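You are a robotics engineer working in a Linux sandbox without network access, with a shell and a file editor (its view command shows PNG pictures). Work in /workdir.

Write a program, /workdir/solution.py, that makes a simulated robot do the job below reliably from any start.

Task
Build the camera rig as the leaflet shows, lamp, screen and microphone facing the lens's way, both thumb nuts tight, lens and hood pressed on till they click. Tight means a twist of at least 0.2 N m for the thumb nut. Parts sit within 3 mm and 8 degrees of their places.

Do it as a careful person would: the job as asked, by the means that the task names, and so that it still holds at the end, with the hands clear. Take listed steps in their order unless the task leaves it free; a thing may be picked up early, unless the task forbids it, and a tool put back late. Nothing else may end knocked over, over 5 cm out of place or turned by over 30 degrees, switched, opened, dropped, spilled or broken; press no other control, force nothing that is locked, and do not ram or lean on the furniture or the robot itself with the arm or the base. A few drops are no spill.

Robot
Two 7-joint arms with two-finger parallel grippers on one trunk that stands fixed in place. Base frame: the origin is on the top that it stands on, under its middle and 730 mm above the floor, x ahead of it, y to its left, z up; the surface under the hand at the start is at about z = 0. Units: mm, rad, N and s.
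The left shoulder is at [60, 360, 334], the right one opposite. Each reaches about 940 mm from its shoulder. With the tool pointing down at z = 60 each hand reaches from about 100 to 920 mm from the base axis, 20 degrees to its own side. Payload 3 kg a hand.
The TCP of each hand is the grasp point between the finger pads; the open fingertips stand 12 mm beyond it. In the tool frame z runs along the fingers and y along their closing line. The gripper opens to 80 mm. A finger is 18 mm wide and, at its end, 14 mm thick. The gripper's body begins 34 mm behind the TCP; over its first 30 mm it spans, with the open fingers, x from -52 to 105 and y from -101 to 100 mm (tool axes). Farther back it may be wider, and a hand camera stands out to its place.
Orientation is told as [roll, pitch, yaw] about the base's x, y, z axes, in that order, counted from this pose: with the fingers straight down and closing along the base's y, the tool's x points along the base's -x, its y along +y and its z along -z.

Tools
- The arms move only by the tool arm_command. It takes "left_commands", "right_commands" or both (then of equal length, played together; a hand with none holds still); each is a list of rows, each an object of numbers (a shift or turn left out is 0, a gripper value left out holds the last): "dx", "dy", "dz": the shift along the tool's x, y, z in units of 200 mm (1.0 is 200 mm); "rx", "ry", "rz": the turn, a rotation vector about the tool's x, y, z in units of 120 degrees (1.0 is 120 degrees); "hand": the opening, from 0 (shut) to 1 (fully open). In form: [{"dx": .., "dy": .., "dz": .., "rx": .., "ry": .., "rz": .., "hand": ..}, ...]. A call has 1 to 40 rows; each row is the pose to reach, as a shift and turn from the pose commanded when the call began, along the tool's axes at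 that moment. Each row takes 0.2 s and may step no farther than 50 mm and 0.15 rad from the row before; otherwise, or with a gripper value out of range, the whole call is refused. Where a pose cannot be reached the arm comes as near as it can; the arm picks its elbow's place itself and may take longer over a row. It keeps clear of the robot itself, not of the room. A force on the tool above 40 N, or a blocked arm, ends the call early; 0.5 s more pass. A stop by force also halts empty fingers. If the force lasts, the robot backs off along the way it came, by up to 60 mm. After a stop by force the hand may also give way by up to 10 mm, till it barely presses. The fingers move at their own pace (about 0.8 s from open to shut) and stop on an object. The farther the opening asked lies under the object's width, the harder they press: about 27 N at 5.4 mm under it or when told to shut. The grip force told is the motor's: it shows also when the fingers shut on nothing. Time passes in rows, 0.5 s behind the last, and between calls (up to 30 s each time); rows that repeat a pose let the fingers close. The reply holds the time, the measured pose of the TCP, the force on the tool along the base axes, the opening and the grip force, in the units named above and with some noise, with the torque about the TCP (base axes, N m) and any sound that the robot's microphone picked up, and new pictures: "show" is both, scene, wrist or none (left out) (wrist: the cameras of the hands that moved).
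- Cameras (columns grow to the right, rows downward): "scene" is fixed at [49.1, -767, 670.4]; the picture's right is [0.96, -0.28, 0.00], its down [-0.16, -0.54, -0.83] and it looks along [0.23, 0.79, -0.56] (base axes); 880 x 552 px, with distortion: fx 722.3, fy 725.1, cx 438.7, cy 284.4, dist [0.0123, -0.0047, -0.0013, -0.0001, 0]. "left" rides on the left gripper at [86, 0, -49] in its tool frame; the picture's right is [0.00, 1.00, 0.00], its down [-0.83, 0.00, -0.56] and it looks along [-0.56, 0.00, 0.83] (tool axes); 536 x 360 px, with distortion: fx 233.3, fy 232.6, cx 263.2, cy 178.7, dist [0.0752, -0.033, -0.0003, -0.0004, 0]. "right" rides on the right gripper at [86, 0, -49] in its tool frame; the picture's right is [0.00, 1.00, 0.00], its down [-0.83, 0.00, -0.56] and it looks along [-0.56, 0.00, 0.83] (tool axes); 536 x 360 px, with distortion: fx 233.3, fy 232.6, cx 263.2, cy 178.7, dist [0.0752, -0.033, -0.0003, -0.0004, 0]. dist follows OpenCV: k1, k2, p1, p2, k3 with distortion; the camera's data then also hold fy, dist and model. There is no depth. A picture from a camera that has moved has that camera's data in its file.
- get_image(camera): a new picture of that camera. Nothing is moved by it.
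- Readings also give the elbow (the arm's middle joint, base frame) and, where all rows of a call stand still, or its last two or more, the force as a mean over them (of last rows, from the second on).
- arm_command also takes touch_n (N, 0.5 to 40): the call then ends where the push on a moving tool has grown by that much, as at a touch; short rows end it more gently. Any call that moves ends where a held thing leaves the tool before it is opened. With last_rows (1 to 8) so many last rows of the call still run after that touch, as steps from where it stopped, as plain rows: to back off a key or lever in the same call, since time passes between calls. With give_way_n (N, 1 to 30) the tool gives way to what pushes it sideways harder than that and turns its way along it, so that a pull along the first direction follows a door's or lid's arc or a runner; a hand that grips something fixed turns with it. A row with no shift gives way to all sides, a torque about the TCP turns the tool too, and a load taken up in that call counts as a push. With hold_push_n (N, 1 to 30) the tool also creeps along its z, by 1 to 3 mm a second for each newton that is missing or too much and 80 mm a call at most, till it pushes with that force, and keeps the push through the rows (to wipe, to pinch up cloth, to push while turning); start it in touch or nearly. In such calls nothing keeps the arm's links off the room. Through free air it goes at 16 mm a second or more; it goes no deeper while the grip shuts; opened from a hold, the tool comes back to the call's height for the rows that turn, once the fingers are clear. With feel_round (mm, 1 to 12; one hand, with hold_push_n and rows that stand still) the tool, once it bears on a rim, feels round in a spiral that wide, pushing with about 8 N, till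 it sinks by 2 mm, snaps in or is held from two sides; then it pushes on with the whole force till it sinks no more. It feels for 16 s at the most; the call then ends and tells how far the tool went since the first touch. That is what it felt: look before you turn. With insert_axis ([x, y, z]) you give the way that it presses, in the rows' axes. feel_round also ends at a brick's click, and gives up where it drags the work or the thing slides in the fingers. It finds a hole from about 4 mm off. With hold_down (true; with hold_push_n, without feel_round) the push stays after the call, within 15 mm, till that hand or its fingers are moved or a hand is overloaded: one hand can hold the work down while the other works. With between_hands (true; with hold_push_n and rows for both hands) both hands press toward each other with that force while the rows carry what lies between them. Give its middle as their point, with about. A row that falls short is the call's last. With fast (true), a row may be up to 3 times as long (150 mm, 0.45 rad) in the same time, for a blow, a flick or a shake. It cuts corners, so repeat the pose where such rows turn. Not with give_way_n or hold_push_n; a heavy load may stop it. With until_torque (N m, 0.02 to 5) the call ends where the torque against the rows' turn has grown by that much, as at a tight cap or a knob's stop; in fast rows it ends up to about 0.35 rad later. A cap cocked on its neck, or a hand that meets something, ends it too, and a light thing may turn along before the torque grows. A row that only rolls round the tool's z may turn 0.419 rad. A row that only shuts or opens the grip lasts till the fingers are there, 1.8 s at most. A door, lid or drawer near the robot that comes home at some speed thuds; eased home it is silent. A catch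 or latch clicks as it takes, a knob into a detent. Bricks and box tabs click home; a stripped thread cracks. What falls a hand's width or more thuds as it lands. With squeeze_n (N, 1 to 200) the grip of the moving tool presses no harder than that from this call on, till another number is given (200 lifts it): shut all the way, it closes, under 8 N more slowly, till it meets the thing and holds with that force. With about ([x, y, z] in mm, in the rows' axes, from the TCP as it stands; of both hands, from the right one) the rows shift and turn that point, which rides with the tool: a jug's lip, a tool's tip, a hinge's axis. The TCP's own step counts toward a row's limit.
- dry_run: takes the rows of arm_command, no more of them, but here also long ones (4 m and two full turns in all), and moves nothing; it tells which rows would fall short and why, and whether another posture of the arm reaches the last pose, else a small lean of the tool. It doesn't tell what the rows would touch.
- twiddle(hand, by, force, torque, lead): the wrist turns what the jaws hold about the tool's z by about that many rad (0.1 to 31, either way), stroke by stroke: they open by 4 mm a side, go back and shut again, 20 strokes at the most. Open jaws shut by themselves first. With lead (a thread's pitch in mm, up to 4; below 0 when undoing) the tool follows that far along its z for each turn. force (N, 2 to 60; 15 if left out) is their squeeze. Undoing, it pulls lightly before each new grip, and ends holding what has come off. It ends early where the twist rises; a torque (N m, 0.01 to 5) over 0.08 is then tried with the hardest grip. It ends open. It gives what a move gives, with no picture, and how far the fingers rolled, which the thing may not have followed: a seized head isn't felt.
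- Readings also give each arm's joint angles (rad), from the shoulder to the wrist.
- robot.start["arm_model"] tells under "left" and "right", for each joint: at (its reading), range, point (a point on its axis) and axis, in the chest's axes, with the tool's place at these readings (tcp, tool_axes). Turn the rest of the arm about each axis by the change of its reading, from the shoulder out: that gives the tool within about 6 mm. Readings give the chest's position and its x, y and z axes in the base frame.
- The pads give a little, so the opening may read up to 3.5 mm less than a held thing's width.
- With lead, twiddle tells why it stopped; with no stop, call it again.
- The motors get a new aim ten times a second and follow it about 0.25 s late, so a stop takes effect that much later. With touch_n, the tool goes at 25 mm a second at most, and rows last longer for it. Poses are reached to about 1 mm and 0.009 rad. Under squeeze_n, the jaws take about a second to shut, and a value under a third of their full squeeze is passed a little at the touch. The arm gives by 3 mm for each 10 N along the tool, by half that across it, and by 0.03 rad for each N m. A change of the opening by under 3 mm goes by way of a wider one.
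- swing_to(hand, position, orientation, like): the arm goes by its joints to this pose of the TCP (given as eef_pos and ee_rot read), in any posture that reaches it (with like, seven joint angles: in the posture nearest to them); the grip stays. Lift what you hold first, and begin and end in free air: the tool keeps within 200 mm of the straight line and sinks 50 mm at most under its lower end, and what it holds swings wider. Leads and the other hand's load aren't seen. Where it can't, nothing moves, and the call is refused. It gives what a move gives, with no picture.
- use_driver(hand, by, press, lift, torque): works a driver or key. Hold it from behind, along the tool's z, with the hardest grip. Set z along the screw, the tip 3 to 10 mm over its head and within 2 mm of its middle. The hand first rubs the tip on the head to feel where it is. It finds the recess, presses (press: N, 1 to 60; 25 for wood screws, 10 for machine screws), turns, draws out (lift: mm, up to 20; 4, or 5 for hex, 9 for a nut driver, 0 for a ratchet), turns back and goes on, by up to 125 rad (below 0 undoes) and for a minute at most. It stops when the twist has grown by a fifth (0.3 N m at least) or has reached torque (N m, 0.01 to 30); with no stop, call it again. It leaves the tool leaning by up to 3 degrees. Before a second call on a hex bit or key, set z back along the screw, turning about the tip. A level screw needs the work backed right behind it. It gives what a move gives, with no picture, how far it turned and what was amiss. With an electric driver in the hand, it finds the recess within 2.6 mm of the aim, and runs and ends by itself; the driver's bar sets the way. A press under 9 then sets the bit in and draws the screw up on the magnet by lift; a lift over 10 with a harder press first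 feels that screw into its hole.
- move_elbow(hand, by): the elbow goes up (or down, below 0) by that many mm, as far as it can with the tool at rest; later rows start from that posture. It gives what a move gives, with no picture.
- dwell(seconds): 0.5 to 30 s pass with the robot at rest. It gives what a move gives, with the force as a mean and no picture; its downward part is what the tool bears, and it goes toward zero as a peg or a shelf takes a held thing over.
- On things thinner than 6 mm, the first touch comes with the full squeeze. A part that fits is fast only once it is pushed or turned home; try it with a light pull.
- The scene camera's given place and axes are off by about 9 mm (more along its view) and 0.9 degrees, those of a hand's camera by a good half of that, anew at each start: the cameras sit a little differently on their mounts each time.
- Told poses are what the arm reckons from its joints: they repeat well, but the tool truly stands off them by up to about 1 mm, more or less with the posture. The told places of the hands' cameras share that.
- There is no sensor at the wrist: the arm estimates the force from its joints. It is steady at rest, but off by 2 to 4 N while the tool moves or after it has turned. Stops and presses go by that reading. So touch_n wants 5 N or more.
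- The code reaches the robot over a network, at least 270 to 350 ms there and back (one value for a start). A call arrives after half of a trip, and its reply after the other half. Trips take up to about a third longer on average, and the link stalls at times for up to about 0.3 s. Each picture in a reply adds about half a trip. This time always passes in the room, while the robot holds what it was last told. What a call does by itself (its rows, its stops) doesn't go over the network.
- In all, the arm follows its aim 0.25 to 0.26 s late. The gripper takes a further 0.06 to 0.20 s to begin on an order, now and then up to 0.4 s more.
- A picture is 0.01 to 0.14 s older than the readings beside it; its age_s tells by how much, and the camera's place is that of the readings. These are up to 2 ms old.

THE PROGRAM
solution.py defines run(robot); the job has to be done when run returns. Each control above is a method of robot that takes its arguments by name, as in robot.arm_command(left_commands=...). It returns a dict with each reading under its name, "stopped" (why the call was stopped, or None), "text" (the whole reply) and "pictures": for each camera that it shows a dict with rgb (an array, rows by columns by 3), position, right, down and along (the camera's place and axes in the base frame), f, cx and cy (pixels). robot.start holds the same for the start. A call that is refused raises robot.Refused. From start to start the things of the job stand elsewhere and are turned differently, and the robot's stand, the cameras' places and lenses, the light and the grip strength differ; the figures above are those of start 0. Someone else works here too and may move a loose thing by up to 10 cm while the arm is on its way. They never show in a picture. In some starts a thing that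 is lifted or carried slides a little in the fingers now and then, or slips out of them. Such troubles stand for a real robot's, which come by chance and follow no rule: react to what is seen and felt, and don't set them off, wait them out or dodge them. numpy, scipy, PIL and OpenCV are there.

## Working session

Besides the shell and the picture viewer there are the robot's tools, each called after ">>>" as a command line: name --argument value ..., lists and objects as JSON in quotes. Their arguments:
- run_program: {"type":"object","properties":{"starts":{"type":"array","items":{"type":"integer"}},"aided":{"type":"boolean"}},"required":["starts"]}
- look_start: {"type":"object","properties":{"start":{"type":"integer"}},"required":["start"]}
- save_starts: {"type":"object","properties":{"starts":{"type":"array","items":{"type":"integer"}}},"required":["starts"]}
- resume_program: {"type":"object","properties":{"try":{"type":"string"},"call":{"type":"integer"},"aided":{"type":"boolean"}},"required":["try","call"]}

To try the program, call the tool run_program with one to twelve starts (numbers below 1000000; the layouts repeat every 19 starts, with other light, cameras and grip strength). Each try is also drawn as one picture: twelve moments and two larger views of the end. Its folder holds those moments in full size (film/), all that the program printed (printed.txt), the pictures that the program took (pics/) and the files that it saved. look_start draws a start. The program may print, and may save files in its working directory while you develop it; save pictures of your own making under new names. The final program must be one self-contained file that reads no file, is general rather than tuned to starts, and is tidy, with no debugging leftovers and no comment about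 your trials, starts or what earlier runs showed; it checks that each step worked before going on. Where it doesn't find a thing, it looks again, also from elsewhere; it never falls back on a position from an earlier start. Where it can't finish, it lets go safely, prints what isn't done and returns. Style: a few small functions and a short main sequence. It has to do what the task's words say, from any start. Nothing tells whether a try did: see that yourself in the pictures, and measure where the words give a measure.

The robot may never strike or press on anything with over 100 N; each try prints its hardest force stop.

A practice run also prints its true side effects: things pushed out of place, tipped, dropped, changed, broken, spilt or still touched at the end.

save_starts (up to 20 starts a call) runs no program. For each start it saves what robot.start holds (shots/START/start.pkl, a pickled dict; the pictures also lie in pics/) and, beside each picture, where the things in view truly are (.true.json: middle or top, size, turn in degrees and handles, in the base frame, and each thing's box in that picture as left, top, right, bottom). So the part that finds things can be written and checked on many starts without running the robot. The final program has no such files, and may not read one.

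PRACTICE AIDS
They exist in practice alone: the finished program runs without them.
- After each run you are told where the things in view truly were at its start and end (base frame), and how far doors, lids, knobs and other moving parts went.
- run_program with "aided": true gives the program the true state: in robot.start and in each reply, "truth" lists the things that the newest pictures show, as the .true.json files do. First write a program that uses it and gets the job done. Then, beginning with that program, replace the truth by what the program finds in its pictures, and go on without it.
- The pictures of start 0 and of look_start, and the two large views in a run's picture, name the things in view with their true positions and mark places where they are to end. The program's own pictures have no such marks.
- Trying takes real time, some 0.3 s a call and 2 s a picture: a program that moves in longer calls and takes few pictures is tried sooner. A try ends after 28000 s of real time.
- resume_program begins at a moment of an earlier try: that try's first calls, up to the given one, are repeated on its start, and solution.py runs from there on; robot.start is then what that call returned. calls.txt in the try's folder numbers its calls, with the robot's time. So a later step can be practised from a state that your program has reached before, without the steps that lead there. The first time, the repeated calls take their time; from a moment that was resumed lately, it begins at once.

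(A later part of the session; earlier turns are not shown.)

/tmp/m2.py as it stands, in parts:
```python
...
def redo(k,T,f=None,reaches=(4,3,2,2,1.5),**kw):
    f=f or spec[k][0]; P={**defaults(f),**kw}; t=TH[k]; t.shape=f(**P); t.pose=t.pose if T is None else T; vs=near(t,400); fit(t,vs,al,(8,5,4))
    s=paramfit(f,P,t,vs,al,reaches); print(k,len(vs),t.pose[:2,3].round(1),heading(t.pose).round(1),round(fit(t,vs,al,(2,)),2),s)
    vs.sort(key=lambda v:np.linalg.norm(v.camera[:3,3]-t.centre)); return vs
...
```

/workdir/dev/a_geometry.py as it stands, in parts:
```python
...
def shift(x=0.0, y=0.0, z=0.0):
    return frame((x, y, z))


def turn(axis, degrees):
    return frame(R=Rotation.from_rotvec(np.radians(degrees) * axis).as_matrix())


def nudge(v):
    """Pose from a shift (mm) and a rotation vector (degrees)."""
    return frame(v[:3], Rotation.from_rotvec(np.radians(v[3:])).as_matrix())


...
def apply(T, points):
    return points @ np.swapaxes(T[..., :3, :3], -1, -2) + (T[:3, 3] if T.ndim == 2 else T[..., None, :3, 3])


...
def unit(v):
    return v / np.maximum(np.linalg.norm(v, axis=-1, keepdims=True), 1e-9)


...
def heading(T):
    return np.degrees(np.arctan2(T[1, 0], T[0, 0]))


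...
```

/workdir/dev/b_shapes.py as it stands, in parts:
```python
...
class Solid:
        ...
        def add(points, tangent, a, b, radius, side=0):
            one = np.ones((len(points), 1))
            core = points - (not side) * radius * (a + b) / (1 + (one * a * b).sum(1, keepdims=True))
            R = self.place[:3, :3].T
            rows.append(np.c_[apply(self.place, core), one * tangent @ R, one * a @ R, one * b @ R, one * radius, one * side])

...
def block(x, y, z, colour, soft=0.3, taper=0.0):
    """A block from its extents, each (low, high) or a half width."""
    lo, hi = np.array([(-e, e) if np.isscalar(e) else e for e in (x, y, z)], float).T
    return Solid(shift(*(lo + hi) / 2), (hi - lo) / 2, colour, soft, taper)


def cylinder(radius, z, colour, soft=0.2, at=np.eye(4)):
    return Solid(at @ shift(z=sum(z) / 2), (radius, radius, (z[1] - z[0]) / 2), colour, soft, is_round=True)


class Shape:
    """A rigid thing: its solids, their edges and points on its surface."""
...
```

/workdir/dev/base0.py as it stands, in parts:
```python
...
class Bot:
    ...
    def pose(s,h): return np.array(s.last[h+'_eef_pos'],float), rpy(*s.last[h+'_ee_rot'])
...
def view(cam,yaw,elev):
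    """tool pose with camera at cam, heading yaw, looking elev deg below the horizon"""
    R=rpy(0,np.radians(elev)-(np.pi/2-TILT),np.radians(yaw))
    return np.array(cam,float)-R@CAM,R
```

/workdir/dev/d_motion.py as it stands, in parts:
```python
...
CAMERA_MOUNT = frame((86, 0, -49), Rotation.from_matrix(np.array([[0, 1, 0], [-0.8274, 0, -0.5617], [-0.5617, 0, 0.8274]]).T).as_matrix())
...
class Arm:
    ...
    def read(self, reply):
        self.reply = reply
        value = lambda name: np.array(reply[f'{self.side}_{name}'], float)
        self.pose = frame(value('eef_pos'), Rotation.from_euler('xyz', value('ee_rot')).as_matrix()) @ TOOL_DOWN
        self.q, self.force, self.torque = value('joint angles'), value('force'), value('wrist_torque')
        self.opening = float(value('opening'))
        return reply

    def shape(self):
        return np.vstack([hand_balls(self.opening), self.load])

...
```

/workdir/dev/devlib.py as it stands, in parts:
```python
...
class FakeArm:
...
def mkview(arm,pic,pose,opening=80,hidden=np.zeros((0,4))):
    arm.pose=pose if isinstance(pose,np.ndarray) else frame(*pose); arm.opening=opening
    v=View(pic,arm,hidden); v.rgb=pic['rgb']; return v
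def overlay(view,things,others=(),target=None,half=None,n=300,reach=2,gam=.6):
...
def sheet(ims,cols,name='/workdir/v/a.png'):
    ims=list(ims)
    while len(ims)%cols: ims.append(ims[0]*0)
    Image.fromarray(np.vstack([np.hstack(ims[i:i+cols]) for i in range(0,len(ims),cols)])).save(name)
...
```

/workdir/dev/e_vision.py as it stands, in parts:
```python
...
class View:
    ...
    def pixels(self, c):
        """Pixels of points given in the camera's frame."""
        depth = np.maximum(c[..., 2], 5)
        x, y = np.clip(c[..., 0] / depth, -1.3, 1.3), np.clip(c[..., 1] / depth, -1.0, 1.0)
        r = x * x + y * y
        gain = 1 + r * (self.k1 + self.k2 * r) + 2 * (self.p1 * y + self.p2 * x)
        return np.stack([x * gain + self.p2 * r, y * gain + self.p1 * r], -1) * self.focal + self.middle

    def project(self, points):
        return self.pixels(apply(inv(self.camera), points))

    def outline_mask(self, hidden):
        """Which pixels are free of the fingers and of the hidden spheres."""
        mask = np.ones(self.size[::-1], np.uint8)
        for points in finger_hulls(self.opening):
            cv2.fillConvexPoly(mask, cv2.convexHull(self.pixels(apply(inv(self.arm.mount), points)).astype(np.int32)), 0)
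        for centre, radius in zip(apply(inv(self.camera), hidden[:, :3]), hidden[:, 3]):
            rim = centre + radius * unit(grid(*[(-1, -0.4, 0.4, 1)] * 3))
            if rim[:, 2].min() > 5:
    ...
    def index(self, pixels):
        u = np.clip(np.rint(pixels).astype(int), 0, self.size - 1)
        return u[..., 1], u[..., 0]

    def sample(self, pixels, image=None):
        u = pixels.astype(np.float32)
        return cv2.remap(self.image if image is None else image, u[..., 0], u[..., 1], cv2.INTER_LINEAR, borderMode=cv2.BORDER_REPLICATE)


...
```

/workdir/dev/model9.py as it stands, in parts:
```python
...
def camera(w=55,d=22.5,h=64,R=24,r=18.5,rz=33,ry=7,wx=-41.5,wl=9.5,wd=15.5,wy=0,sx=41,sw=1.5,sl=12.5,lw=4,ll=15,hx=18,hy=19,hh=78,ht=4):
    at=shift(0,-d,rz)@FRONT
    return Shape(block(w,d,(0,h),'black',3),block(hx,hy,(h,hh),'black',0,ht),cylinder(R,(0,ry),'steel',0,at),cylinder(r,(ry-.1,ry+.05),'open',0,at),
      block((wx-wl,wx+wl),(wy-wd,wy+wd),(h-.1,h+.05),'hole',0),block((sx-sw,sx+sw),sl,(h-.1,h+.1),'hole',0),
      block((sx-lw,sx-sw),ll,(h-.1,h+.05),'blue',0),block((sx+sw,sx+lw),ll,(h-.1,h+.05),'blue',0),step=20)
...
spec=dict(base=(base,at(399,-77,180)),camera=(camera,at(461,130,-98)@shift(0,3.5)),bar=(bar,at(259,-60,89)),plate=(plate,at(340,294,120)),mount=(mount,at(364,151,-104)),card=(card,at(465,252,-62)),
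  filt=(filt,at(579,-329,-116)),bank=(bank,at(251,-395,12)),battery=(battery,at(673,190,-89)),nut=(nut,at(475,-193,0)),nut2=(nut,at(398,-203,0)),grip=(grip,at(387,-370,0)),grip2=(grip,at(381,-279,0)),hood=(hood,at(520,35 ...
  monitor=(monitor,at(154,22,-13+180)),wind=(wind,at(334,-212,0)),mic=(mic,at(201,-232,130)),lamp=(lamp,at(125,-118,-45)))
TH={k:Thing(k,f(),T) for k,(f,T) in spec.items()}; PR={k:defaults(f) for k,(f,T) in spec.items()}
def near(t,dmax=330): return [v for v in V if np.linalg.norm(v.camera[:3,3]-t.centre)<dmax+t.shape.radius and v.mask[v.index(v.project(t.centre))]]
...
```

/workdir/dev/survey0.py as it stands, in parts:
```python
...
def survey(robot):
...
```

View /workdir/v/a.png

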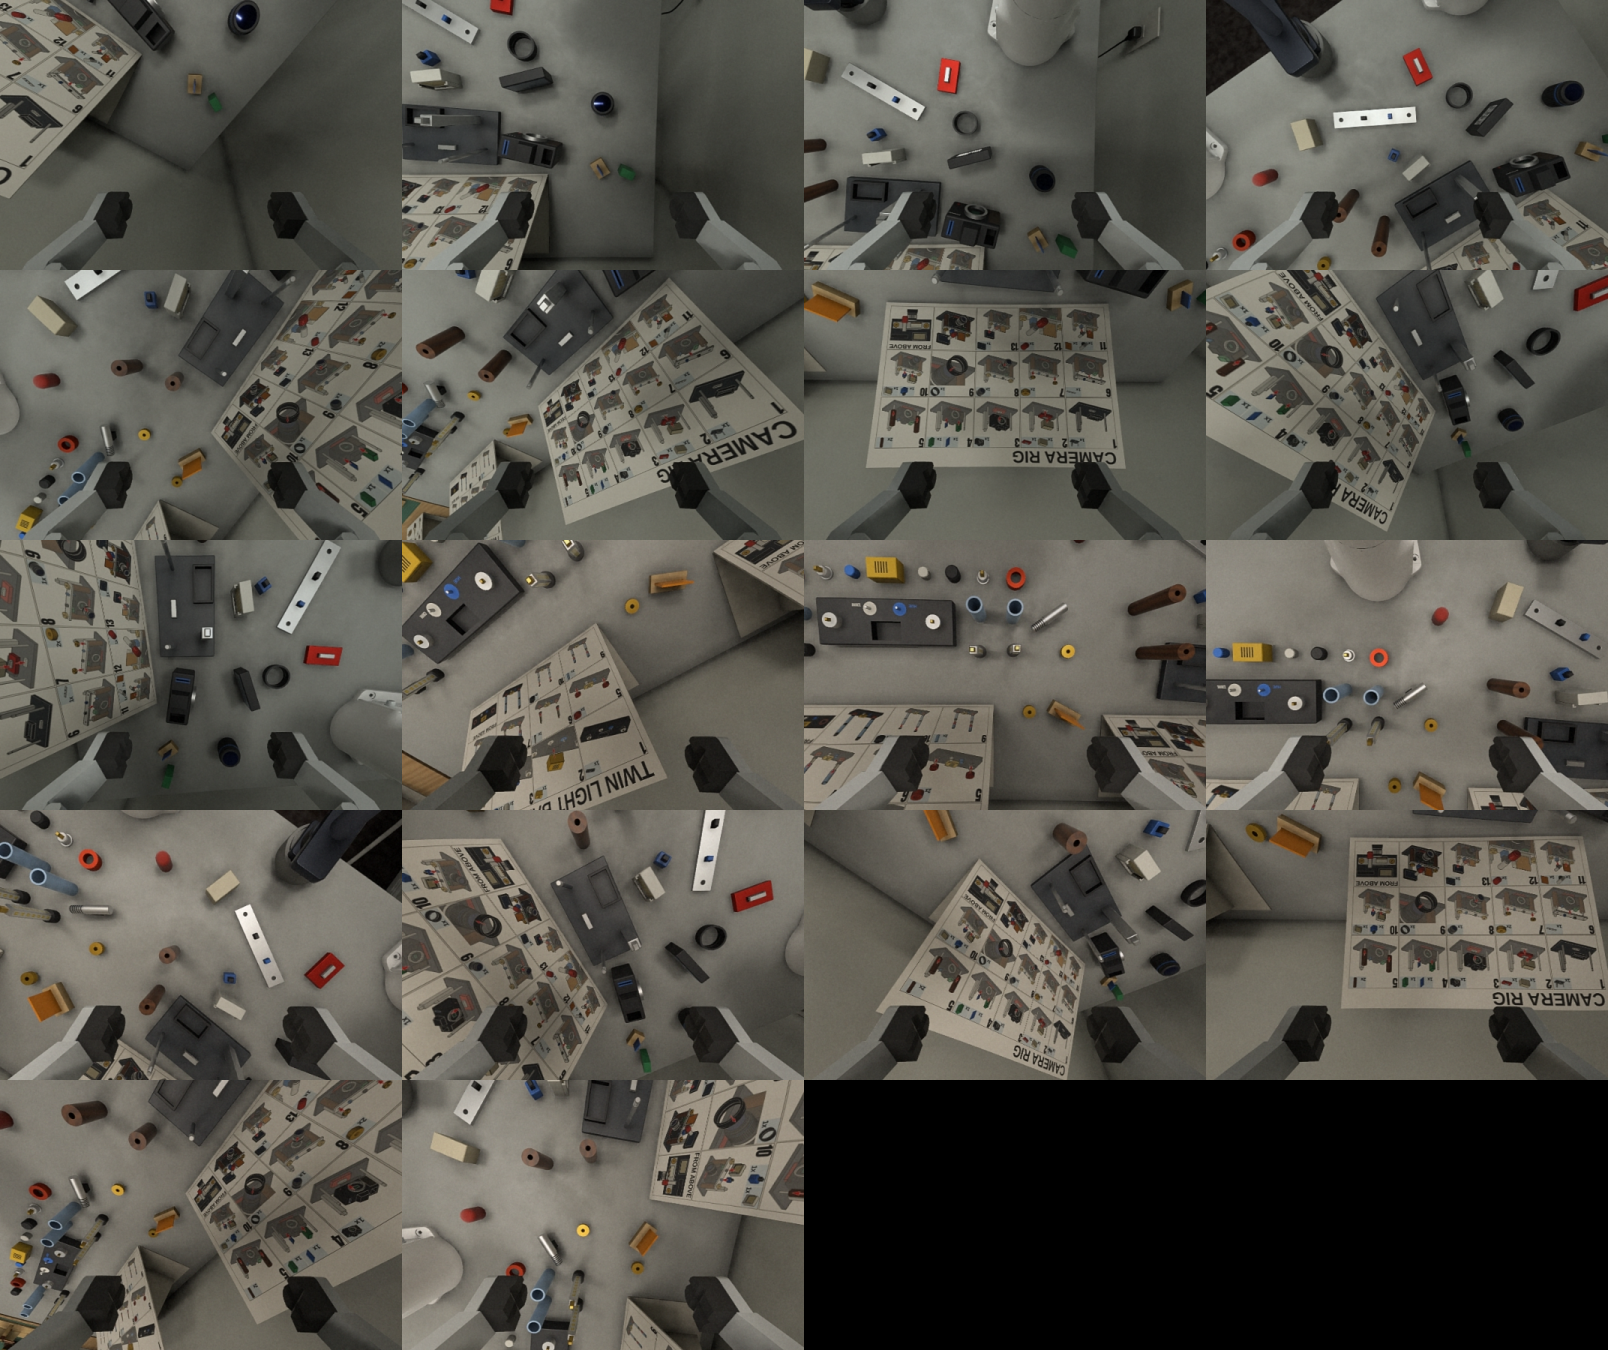

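```bash
cd /workdir/dev; cat /tmp/m2.py; cat > /tmp/s2.py <<'E'
import sys; sys.path.insert(0,'/workdir/dev')
from model9 import *
PR,P,mount,err=pickle.load(open('/workdir/dev/model9.pkl','rb')); arm.mount=mount
for v,e in zip(V,err): v.error=e
for k,t in TH.items(): t.pose=P[k]; t.shape=spec[k][0](**PR[k])
def crop(view,t,n=300,half=None,gam=.6):
    c=view.project(t.centre); d=np.linalg.norm(view.camera[:3,3]-t.centre); h=(half or t.shape.radius*1.05)/d*233*1.1; s=n/2/h
    M=np.array([[-s,0,n/2+s*c[0]],[0,-s,n/2+s*c[1]]])
    im=cv2.warpAffine(np.clip(view.image*.45,0,1),M,(n,n),flags=cv2.INTER_CUBIC); return (255*np.clip(im,0,1)**gam).astype(np.uint8)
if __name__=='__main__':
  ims=[]
  for k in sys.argv[1:]:
    t=TH[k]; vs=sorted(near(t),key=lambda v:np.linalg.norm(v.camera[:3,3]-t.centre))[:5]
    print(k,t.pose[:2,3].round(1),heading(t.pose).round(1),{a:round(b,1) for a,b in PR[k].items()})
    ims+=[crop(v,t) for v in vs]+[np.zeros((300,300,3),np.uint8)]*(5-len(vs))
  sheet(ims,5)
E
python /tmp/s2.py lamp mic wind monitor
```

```text
import sys; sys.path.insert(0,'/workdir/dev')
from model9 import *
PR,PO,arm.mount,ER=pickle.load(open('/workdir/dev/model9.pkl','rb'))
for v,e in zip(V,ER): v.error=e
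for k,t in TH.items(): t.shape=spec[k][0](**PR[k]); t.pose=PO[k]
al=list(TH.values())
def redo(k,T,f=None,reaches=(4,3,2,2,1.5),**kw):
    f=f or spec[k][0]; P={**defaults(f),**kw}; t=TH[k]; t.shape=f(**P); t.pose=t.pose if T is None else T; vs=near(t,400); fit(t,vs,al,(8,5,4))
    s=paramfit(f,P,t,vs,al,reaches); print(k,len(vs),t.pose[:2,3].round(1),heading(t.pose).round(1),round(fit(t,vs,al,(2,)),2),s)
    vs.sort(key=lambda v:np.linalg.norm(v.camera[:3,3]-t.centre)); return vs
if __name__=='__main__':
    ims=[]
    for k,T,kw in(('hood',at(520,353,0),{}),('lamp',at(124,-121,45),{}),('mic',None,{}),('lens',None,{}),('monitor',None,{}),('wind',None,{})):
        vs=redo(k,T,**kw); ims+=[overlay(v,[TH[k]],al,n=260) for v in vs[:3]]
    sheet(ims,6)
lamp [ 126.6 -120.2] -47.1 {'l': 27.3, 'y0': -10.5, 'y1': 17.3, 'h': 49.6, 'gy': -13.8, 'gh': 36.0, 'gx': 24.0}
mic [ 198.5 -234.4] 130.1 {'r': 8.5, 'z': 25.5, 'y0': -39.4, 'y1': 36.7, 'fl': 8.6, 'fw': 8.8, 'fh': 20.1}
wind [ 334.3 -212. ] 17.5 {'r': 14.4, 'h': 32.9, 's': -0.2}
monitor [153.7  21.6] 166.6 {'l': 42.0, 'w': 10.0, 'h': 62.2, 'sl': 39.4, 's0': 2.3, 's1': 58.1}
```

View /workdir/v/a.png

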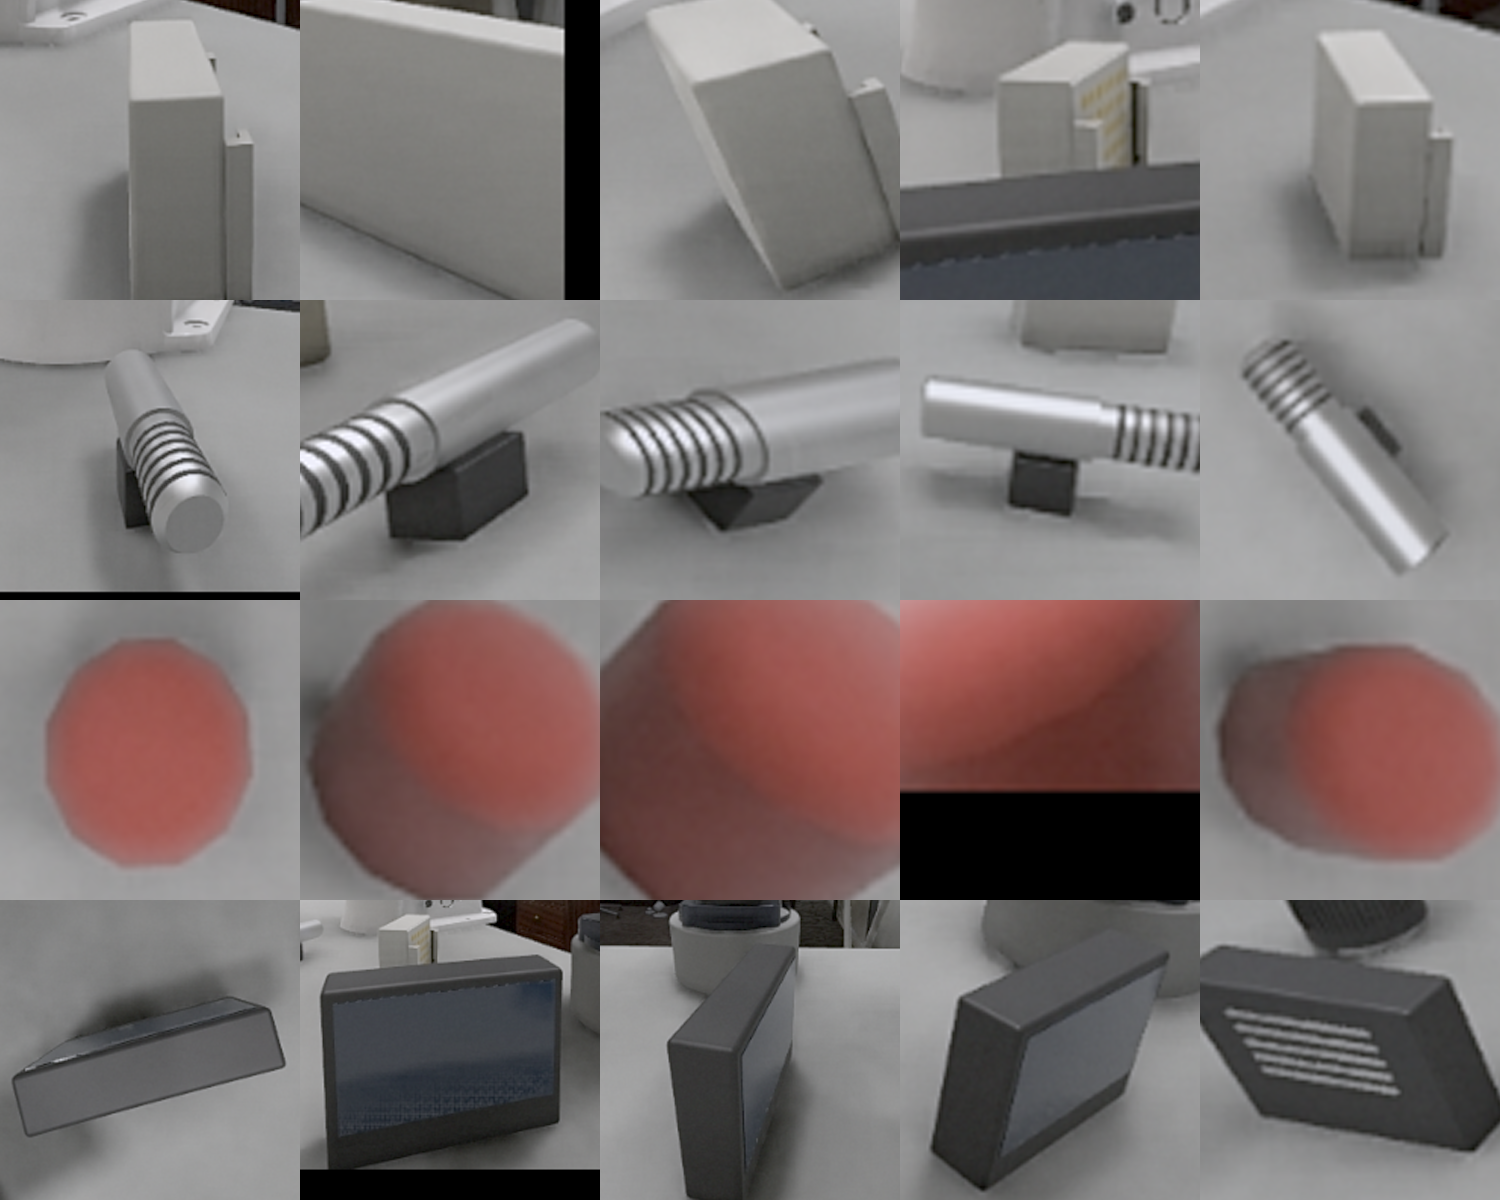

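```bash
cd /workdir/dev; cat > /tmp/m3.py <<'E'
import sys; sys.path.insert(0,'/tmp')
from m2 import *
def lamp(l=28,d=22,h=52,g=6,gh=36,gx=23,go=28): return Shape(block(l,d/2,(0,h),'white',1),*[block(sorted((s*go,s*gx)),(-d/2-g,-d/2),(0,gh),'white',.3) for s in(1,-1)],step=20)
def mic(r=9.5,z=25.5,y0=-15,y1=36,fl=8.6,fw=8.8,r2=8,y2=-41): 
    at=shift(0,0,z)@turn(X,-90)
    return Shape(cylinder(r,(y0,y1),'steel',1,at),cylinder(r2,(y2,y0),'steel',1,at),block(fl,fw,(0,20),'black',.5),step=20)
def wind(r=14.5,h=39,s=8): return Shape(cylinder(r,(0,h),'red',s),step=20)
ims=[]
for k,T,f in(('lamp',at(124,-121,45),lamp),('lamp',at(124,-121,225),lamp),('mic',at(198.5,-234.4,130),mic),('mic',at(198.5,-234.4,-50),mic)):
    vs=redo(k,T,f); ims+=[overlay(v,[TH[k]],al,n=300) for v in vs[:5]]
sheet(ims,5)
E
python /tmp/m3.py; grep -A12 -E '"(video lamp|microphone|monitor)"' /workdir/shots/9/pics/000_scene.true.json | tr -d ' \n' | head -c 1200
```

```text
lamp 10 [ 121.3 -118.2] 50.7 0.78 l=27.87 d=21.92 h=51.69 g=-0.25 gh=36.00(±3.0) gx=27.36 go=27.75
lamp 9 [ 121.3 -118.5] -129.4 0.81 l=27.77 d=21.71 h=51.74 g=6.50 gh=39.87(±0.2) gx=23.09(±0.5) go=27.96(±0.2)
mic 15 [ 198.4 -234.4] 130.1 0.82 r=9.37 z=25.58 y0=-14.73(±0.2) y1=35.52(±0.2) fl=8.62 fw=8.83 r2=8.29 y2=-39.24
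mic 15 [ 198.4 -234.4] -49.8 0.8 r=8.73 z=25.09 y0=-25.98(±0.6) y1=37.34 fl=8.61 fw=8.82 r2=9.13 y2=-35.94(±0.2)
{"time_s":0.0,"things":[{"name":"rigbaseplate","centre":[399.0,-77.0,69.0],"size":[200.0,120.0,137.0],"yaw":-180.0,"tilt":0,"foot_top_z":[0.0,137.0],"box":[441,254,603,373]},{"name":"releaseplate","centre":[340.0,294.0,11.0],"size":[70.0,40.0,21.0],"yaw":120.0,"tilt":0,"foot_top_z":[0.0,21.0],"box":[397,256,437,275]},{"name":"videocamera","centre":[461.0,130.0,39.0],"size":[110.0,78.0,53.0],"yaw":-98.0,"tilt":90,"foot_top_z":[0.0,78.0],"box":[490,247,532,304]},{"name":"camerabattery","centre":[673.0,190.0,21.0],"size":[18.0,30.0,42.0],"yaw":-89.0,"tilt":0,"foot_top_z":[0.0,42.0]},{"name":"memorycard","centre":[465.0,252.0,21.0],"size":[2.0,24.0,32.0],"yaw":-62.0,"tilt":0,"foot_top_z":[5.0,37.0],"box":[481,251,491,264]},{"name":"sidegrip","centre":[387.0,-370.0,45.0],"size":[28.0,28.0,91.0],"yaw":-106.0,"tilt":0,"foot_top_z":[0.0,91.0],"box":[604,383,640,459]},{"name":"sidegrip","centre":[381.0,-279.0,45.0],"size":[28.0,28.0,91.0],"yaw":115.0,"tilt":0,"foot_top_z":[0.0,91.0],"box":[560,345,590,428]},{"name":"bridgebar","centre":[259.0,-60.0,10.0],"size":[184.0,36.0,20.0],"yaw":89.0,"tilt":0,"foot_top_z":[0.0,20.0],"box":[397,322,453,385]},{"name":"amberfilter","centre":[579.0,-329.0
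```

View /workdir/v/a.png

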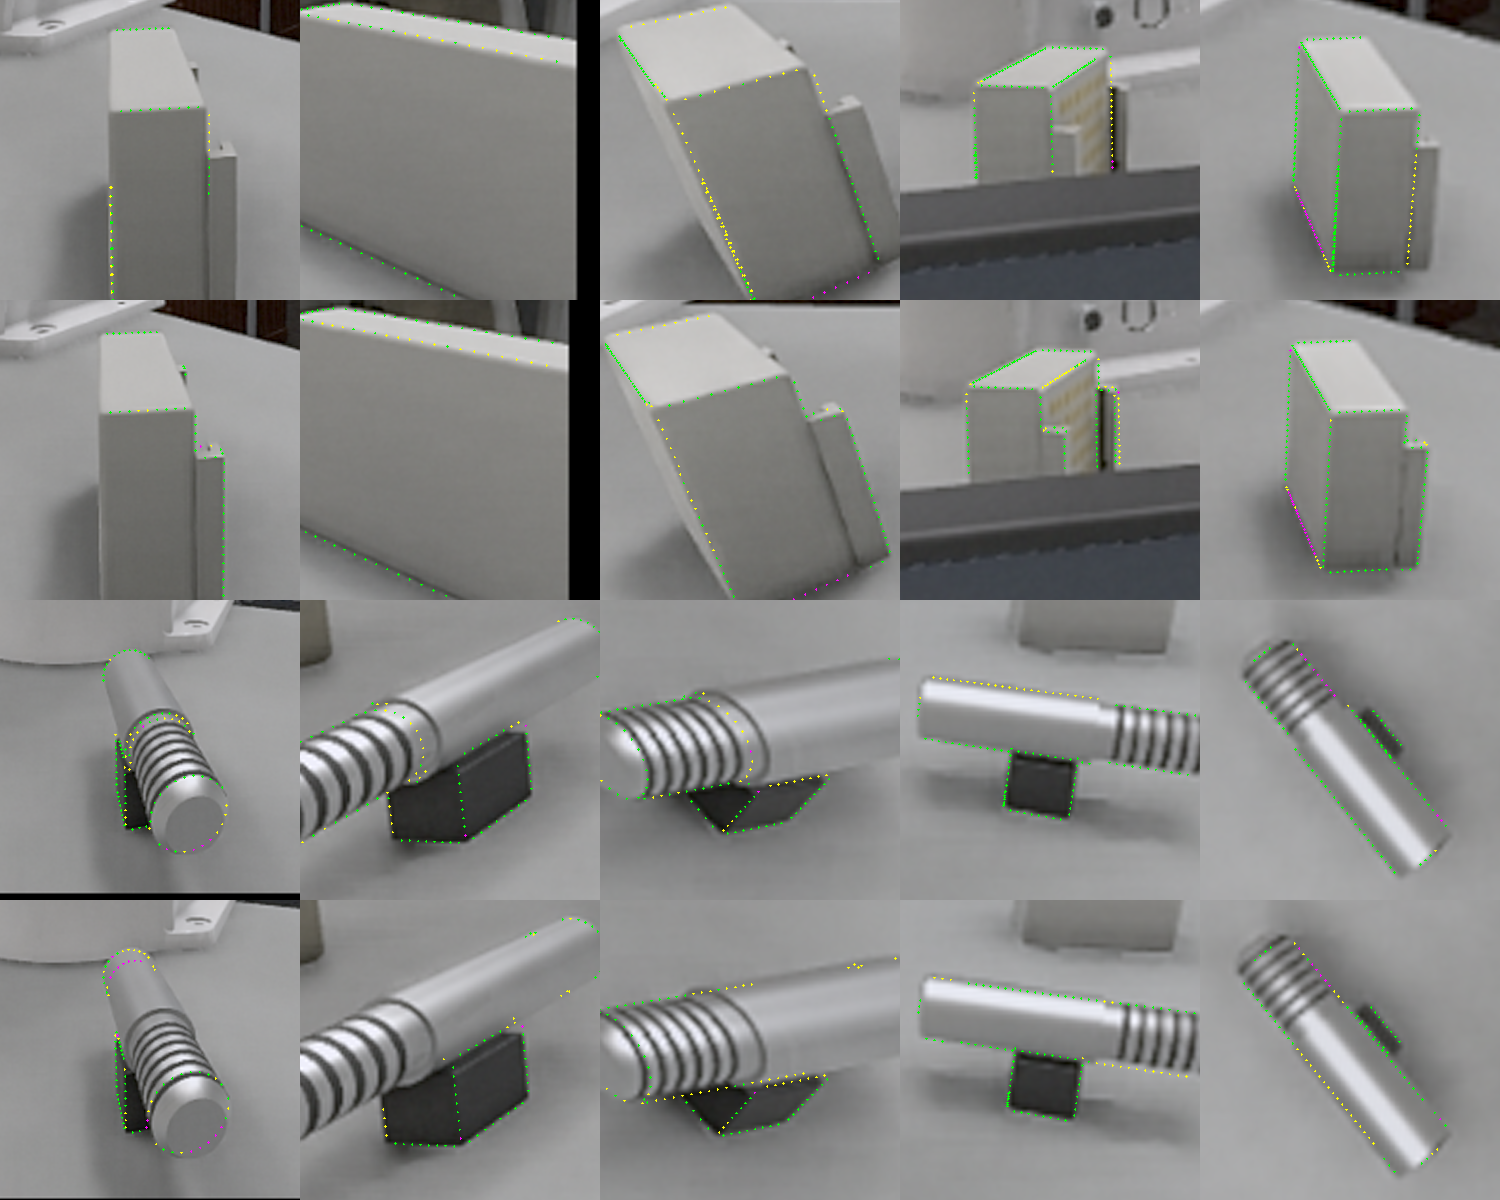

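```bash
cd /workdir/dev; python - <<'E'
import json,glob
seen={}
for s in range(19):
    for t in json.load(open(f'/workdir/shots/{s}/pics/000_scene.true.json'))['things']:
        seen.setdefault(t['name'],set()).add((tuple(t['size']),t['tilt'],tuple(t['foot_top_z'])))
for k,v in seen.items(): print(k,v)
for t in json.load(open(f'/workdir/shots/9/pics/000_scene.true.json'))['things']: print(t['name'],t['centre'],t['yaw'])
E
cat >> devlib.py <<'E'
def orthoview(view,T,ur,vr,s=6,step=5,gam=.6):
    """picture of the plane T (its x right, y up)"""
    U,W=np.meshgrid(np.arange(ur[0],ur[1],1/s),np.arange(vr[1],vr[0],-1/s))
    uv=view.project(apply(T,np.stack([U,W,0*U],-1))).astype(np.float32)
    im=(255*np.clip(cv2.remap(view.image*.45,uv[...,0],uv[...,1],cv2.INTER_CUBIC),0,1)**gam).astype(np.uint8)
    ov=im.copy()
    for a in range(-400,800,step):
        x=int((a-ur[0])*s); y=int((vr[1]-a)*s)
        cv2.line(ov,(x,0),(x,9999),(0,255,255),1); cv2.line(ov,(0,y),(9999,y),(0,255,255),1)
    im=cv2.addWeighted(im,.85,ov,.15,0)
    for a in range(-400,800,2*step):
        x=int((a-ur[0])*s); y=int((vr[1]-a)*s)
        cv2.putText(im,str(a),(x+1,10),0,.36,(255,255,0),1); cv2.putText(im,str(a),(1,y-2),0,.36,(255,255,0),1)
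    return im
def facing(views,T,n=3,dmax=400):
    """views that look most squarely and closely at plane T"""
    def sc(v):
        d=v.camera[:3,3]-T[:3,3]; L=np.linalg.norm(d)
        return -abs(d@T[:3,2])**2/L**3*(v.mask[v.index(v.project(T[:3,3]))] and (d@v.camera[:3,2]<0))
    return sorted(views,key=sc)[:n]
E
cat > /tmp/m4.py <<'E'
import sys; sys.path.insert(0,'/tmp')
from m2 import *
ims=[]
M=at(198.4,-234.4,130.1)@shift(0,0,25.5)@turn(Z,90)@turn(X,90)
ims+=[orthoview(v,M,(-48,42),(-30,30),5) for v in facing(V,M)]
M=at(198.4,-234.4,130.1)@shift(0,0,25.5)@turn(Z,90)
ims+=[orthoview(v,M,(-48,42),(-30,30),5) for v in facing(V,M,1)]
M=TH['wind'].pose@shift(0,0,20)
for a in (0,60,120):
    v=facing(V,M@turn(Z,a)@turn(X,90),1)[0]; d=v.camera[:3,3]-M[:3,3]; print(d)
    ims+=[orthoview(v,shift(*M[:3,3])@turn(Z,np.degrees(np.arctan2(d[1],d[0]))+90)@turn(X,90),(-45,45),(-30,30),5)]
M=TH['monitor'].pose@shift(0,-10,32)@turn(X,90)
vs=sorted([v for v in facing(V,M,12) if (v.camera[:3,3]-M[:3,3])@M[:3,2]>0],key=lambda v:0)[:1]
ims+=[orthoview(v,M,(-45,45),(-30,30),5) for v in vs]
M=TH['monitor'].pose@shift(0,10,32)@turn(X,90)
vs=[v for v in facing(V,M,22) if (v.camera[:3,3]-M[:3,3])@M[:3,2]<0][:1]
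ims+=[orthoview(v,M,(-45,45),(-30,30),5) for v in vs]
sheet(ims,3)
E
python /tmp/m4.py
```

```text
rig baseplate {((200.0, 120.0, 137.0), 0, (0.0, 137.0))}
video camera {((110.0, 78.0, 53.0), 90, (0.0, 78.0))}
camera battery {((18.0, 30.0, 42.0), 0, (0.0, 42.0))}
memory card {((2.0, 24.0, 32.0), 0, (5.0, 37.0))}
side grip {((28.0, 28.0, 91.0), 0, (0.0, 91.0))}
bridge bar {((184.0, 36.0, 20.0), 0, (0.0, 20.0))}
video lamp {((56.0, 28.0, 52.0), 0, (0.0, 52.0))}
amber filter {((50.0, 3.0, 58.0), 2, (5.0, 63.0))}
shock mount {((20.0, 24.0, 34.0), 0, (0.0, 34.0))}
microphone {((19.0, 78.0, 35.0), 0, (0.0, 35.0))}
windscreen {((30.0, 30.0, 39.0), 0, (0.0, 39.0))}
monitor {((84.0, 20.0, 62.0), 0, (0.0, 62.0))}
power bank {((60.0, 32.0, 40.0), 0, (0.0, 40.0))}
thumb nut {((27.0, 27.0, 14.0), 0, (0.0, 14.0))}
release plate {((70.0, 40.0, 21.0), 0, (0.0, 21.0))}
camera lens {((48.0, 48.0, 52.0), 0, (0.0, 52.0))}
rig baseplate [399.0, -77.0, 69.0] -180.0
release plate [340.0, 294.0, 11.0] 120.0
video camera [461.0, 130.0, 39.0] -98.0
camera battery [673.0, 190.0, 21.0] -89.0
memory card [465.0, 252.0, 21.0] -62.0
side grip [387.0, -370.0, 45.0] -106.0
side grip [381.0, -279.0, 45.0] 115.0
bridge bar [259.0, -60.0, 10.0] 89.0
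amber filter [579.0, -329.0, 34.0] -116.0
shock mount [364.0, 151.0, 17.0] -104.0
microphone [201.0, -232.0, 18.0] 130.0
windscreen [334.0, -212.0, 20.0] 77.0
monitor [154.0, 22.0, 31.0] -13.0
power bank [251.0, -395.0, 20.0] 12.0
thumb nut [398.0, -203.0, 7.0] 36.0
thumb nut [475.0, -193.0, 7.0] 108.0
[  34.02408654 -244.87849629  136.78095849]
[194.40458182  11.58907628 139.05241654]
[187.77922395 265.3115573  139.72672481]
```

View /workdir/v/a.png

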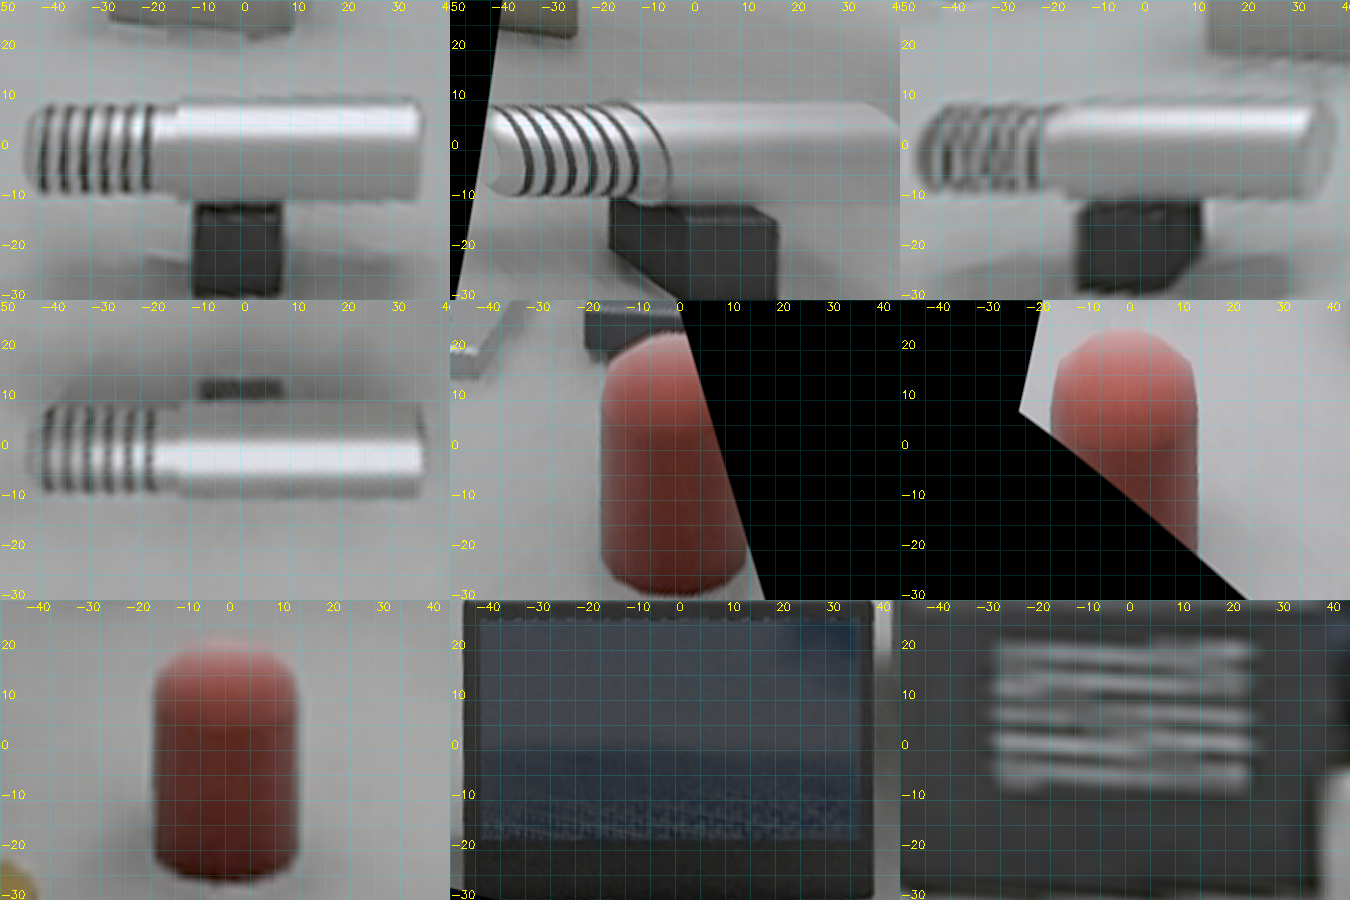

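```bash
cd /workdir/dev; python - <<'E'
import re
s=open('e_vision.py').read()
s=s.replace('''    def project(self, points):
        return self.pixels(apply(inv(self.camera), points))
''','''    def project(self, points):
        return self.pixels(apply(inv(self.camera), points))

    def rays(self, pixels):
        """Rays (camera's frame, depth 1) through pixels."""
        rays = np.c_[(pixels - self.middle) / self.focal, np.ones(len(pixels))]
        for _ in range(5):
            rays[:, :2] += (pixels - self.pixels(100 * rays)) / self.focal
        return rays
''')
open('e_vision.py','w').write(s)
E
cat > g_survey.py <<'E'
from e_vision import *
# ---------------------------------------------------------------- calibrating the hand cameras


def match_features(views):
    """Pairs of rays to the same spot: the two views' numbers and the two rays (cameras' frames)."""
    sift = cv2.SIFT_create(900, contrastThreshold=0.02, enable_precise_upscale=True)
    found = []
    for view in views:
        grey = np.clip(150 * view.image.mean(2), 0, 255).astype(np.uint8)
        spots, marks = sift.detectAndCompute(grey, cv2.erode(view.mask.astype(np.uint8), np.ones((11, 11))))
        found.append((view.rays(np.array([s.pt for s in spots]).reshape(-1, 2)), marks))
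    rows = [np.r_[i, j, found[i][0][a.queryIdx], found[j][0][a.trainIdx]]
            for i, j in itertools.combinations(range(len(views)), 2)
            if np.linalg.norm(views[i].camera[:3, 3] - views[j].camera[:3, 3]) > 60 and min(len(found[i][0]), len(found[j][0])) > 2
            for a, b in cv2.BFMatcher().knnMatch(found[i][1], found[j][1], k=2) if a.distance < 0.72 * b.distance]
    rows = np.array(rows)
    return rows[:, 0].astype(int), rows[:, 1].astype(int), rows[:, 2:5], rows[:, 5:]


def calibrate(arms, views):
    """Sets the camera mounts so that rays to the same spots meet. Returns those spots."""
    i, j, first, second = match_features(views)

    def rays(x):
        for arm, v in zip(arms, x.reshape(-1, 6)):
            arm.mount = CAMERA_MOUNT @ nudge(v)
        T = np.array([view.camera for view in views])
        return T[i, :3, 3], T[j, :3, 3], unit((T[i, :3, :3] @ first[..., None])[..., 0]), unit((T[j, :3, :3] @ second[..., None])[..., 0])

    def misses(x):
        p, q, a, b = rays(x)
        apart = (np.cross(a, b) * (p - q)).sum(1) / np.hypot(*np.linalg.norm(np.cross([a, b], p - q), axis=2))
        return np.r_[apart * views[0].focal[0], 0.2 * x / np.tile([5, 5, 5, 0.5, 0.5, 0.5], len(arms))]

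    x = np.zeros(6 * len(arms))
    for scale in (3, 1, 0.4):
        x = least_squares(misses, x, loss='cauchy', f_scale=scale, x_scale=np.tile([5, 5, 5, 0.5, 0.5, 0.5], len(arms))).x
    good = np.abs(misses(x)[:len(i)]) < 0.7
    p, q, a, b = rays(x)
    normal = np.cross(a, b)
    depth = (np.cross(q - p, b) * normal).sum(1) / (normal ** 2).sum(1)
    return (p + depth[:, None] * a)[good & (depth > 50) & (np.linalg.norm(normal, axis=1) > 0.2)]
E
cat >> devlib.py <<'E'
def load_survey(s):
    D=pickle.load(open(sorted(glob.glob(f'/workdir/runs/00[89]_start{s}/survey.pkl'))[-1],'rb'))
    arms={k:FakeArm(k) for k in('left','right')}
    return list(arms.values()),[mkview(arms[d['side']],d['pic'],d['pose'],80,d['hidden']) for d in D]
def mosaic(views,z=0,xr=(-100,850),yr=(-900,800),s=.5):
    Xs,Ys=np.meshgrid(np.arange(xr[1],xr[0],-1/s),np.arange(yr[1],yr[0],-1/s),indexing='ij'); P=np.stack([Xs,Ys,0*Xs+z],-1)
    st=[]
    for v in views:
        u=v.project(P); c=v.sample(u); c[~v.mask[v.index(u)]]=np.nan; st.append(c)
    import warnings; warnings.simplefilter('ignore')
    im=(255*np.clip(np.nan_to_num(np.nanmedian(st,0))*.5,0,1)**.8).astype(np.uint8)
    return im,(lambda p:(int((yr[1]-p[1])*s),int((xr[1]-p[0])*s)))
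E
cat > /tmp/c1.py <<'E'
import sys; sys.path.insert(0,'/workdir/dev')
from devlib import *
from g_survey import *
out={}
for s in range(19):
    t=time.time(); arms,V=load_survey(s); P=calibrate(arms,V)
    print(s,len(V),len(P),[gap(CAMERA_MOUNT,a.mount).round(2) for a in arms],round(time.time()-t,1),flush=True)
    out[s]=([a.mount for a in arms],P)
pickle.dump(out,open('/workdir/dev/cal.pkl','wb'))
E
python /tmp/c1.py
```

```text
0 18 2559 [array([-0.03,  0.59, -5.06, -0.26,  0.06, -0.25]), array([-2.37,  4.02, 10.15, -0.3 , -0.02, -0.39])] 3.7
1 18 3329 [array([-1.86, -0.  ,  0.4 ,  0.11,  0.49,  0.11]), array([  3.27,   3.84, -12.48,   0.06,  -0.51,  -0.12])] 3.2
2 18 3494 [array([ 4.25,  1.2 , -2.2 , -0.34, -0.04,  0.54]), array([ 4.2 , -0.81, -4.25,  0.24,  0.44,  0.32])] 3.2
3 18 2910 [array([-3.14,  0.12,  0.67, -0.13,  0.  , -0.18]), array([-2.63,  3.16, -5.66, -0.42, -0.26, -0.05])] 3.0
4 18 2965 [array([ 1.82, -0.97, -5.19, -0.53, -0.16, -0.7 ]), array([-4.23,  1.17, -5.48,  0.  , -0.21,  0.24])] 2.9
5 18 2875 [array([-3.12,  1.91,  6.98, -0.02, -0.3 , -0.18]), array([ 6.95, -0.08, -3.12,  0.51,  0.85, -0.28])] 3.3
6 18 2661 [array([-4.86,  4.92,  1.99, -0.26,  0.14, -0.97]), array([ 4.17,  1.47,  2.31, -0.28, -0.03, -0.03])] 2.8
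7 18 3159 [array([ 1.75, -0.97, -1.48, -0.11,  0.02,  0.27]), array([ 2.61,  1.96,  0.67, -0.05, -0.01,  0.58])] 2.8
8 18 2744 [array([-2.83, -2.97,  2.75, -0.29,  0.64, -0.27]), array([-7.34, -1.41, -0.13, -0.1 ,  0.86,  0.36])] 2.7
9 18 2673 [array([ 2.65, -0.68,  8.81,  0.4 , -0.01,  0.  ]), array([-6.47,  5.28, -4.65, -0.33,  0.3 ,  0.34])] 2.9
10 18 2592 [array([ 3.72,  0.49,  6.5 ,  0.07, -0.37,  0.01]), array([-1.71,  0.54, 12.21,  0.27,  0.4 ,  0.53])] 2.5
11 18 2845 [array([ 0.28, -4.19, -9.21, -0.91, -0.68,  0.31]), array([-4.  ,  3.84,  1.88,  0.76,  0.32, -0.33])] 2.7
12 18 2964 [array([-2.67, -0.42, -1.38, -0.38,  0.09, -0.23]), array([-4.000e-02,  1.630e+00, -1.192e+01, -2.800e-01, -1.300e-01,
        1.000e-02])] 2.9
13 18 2865 [array([ 5.06, -0.31,  0.96, -1.05, -0.66, -0.01]), array([ 0.77,  2.63,  7.51,  0.08, -0.06, -0.21])] 3.1
14 18 3291 [array([-1.02, -2.36,  6.36,  0.17,  0.03,  0.18]), array([ 4.06, -0.5 ,  5.19, -0.06, -0.7 , -0.18])] 3.2
15 18 2303 [array([-0.9 ,  0.62, -6.54,  0.04, -0.18,  0.34]), array([-0.74,  1.88, -1.94,  0.09,  0.23,  0.03])] 2.9
16 18 3245 [array([ 0.21,  3.22,  1.41, -0.33,  0.19, -0.53]), array([-0.53, -1.21, -2.2 ,  0.01,  0.38,  0.61])] 2.8
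17 18 2758 [array([ 3.11,  1.62, 11.4 , -0.09,  0.37,  0.37]), array([-0.99, -0.79,  8.37,  0.35,  0.1 ,  0.29])] 2.7
18 18 3002 [array([ -1.34,  -1.33, -10.1 ,   0.09,  -0.86,   0.4 ]), array([-0.06, -2.88, -5.66, -0.61,  0.06, -0.13])] 3.1
```

```bash
cd /workdir/dev; cat >> devlib.py <<'E'
def load_cal(s):
    arms,V=load_survey(s); m,P=pickle.load(open('/workdir/dev/cal.pkl','rb'))[s]
    for a,k in zip(arms,m): a.mount=k
    return arms,V,P
E
cat > /tmp/c2.py <<'E'
import sys; sys.path.insert(0,'/workdir/dev')
from devlib import *
ims=[]
for s in map(int,sys.argv[1:]):
    arms,V,P=load_cal(s); im,px=mosaic(V,0,(-100,900),(-950,1000),.27)
    for p in P:
        if p[2]>15: cv2.circle(im,px(p),0,(255,0,0) if p[2]<280 else (0,0,255),-1)
    for y in range(-800,1000,200): cv2.putText(im,str(y),px((-90,y)),0,.3,(255,255,0)); cv2.line(im,px((-100,y)),px((-70,y)),(255,255,0))
    for x in range(0,900,200): cv2.putText(im,str(x),px((x,990)),0,.3,(255,255,0))
    cv2.putText(im,str(s),(480,20),0,.6,(0,255,0),2)
    ims.append(im)
sheet(ims,3)
E
python /tmp/c2.py 0 1 2 3 4 5 6 7 8 9 10 11 12 13 14 15 16 17
```

```text
(no output)
```

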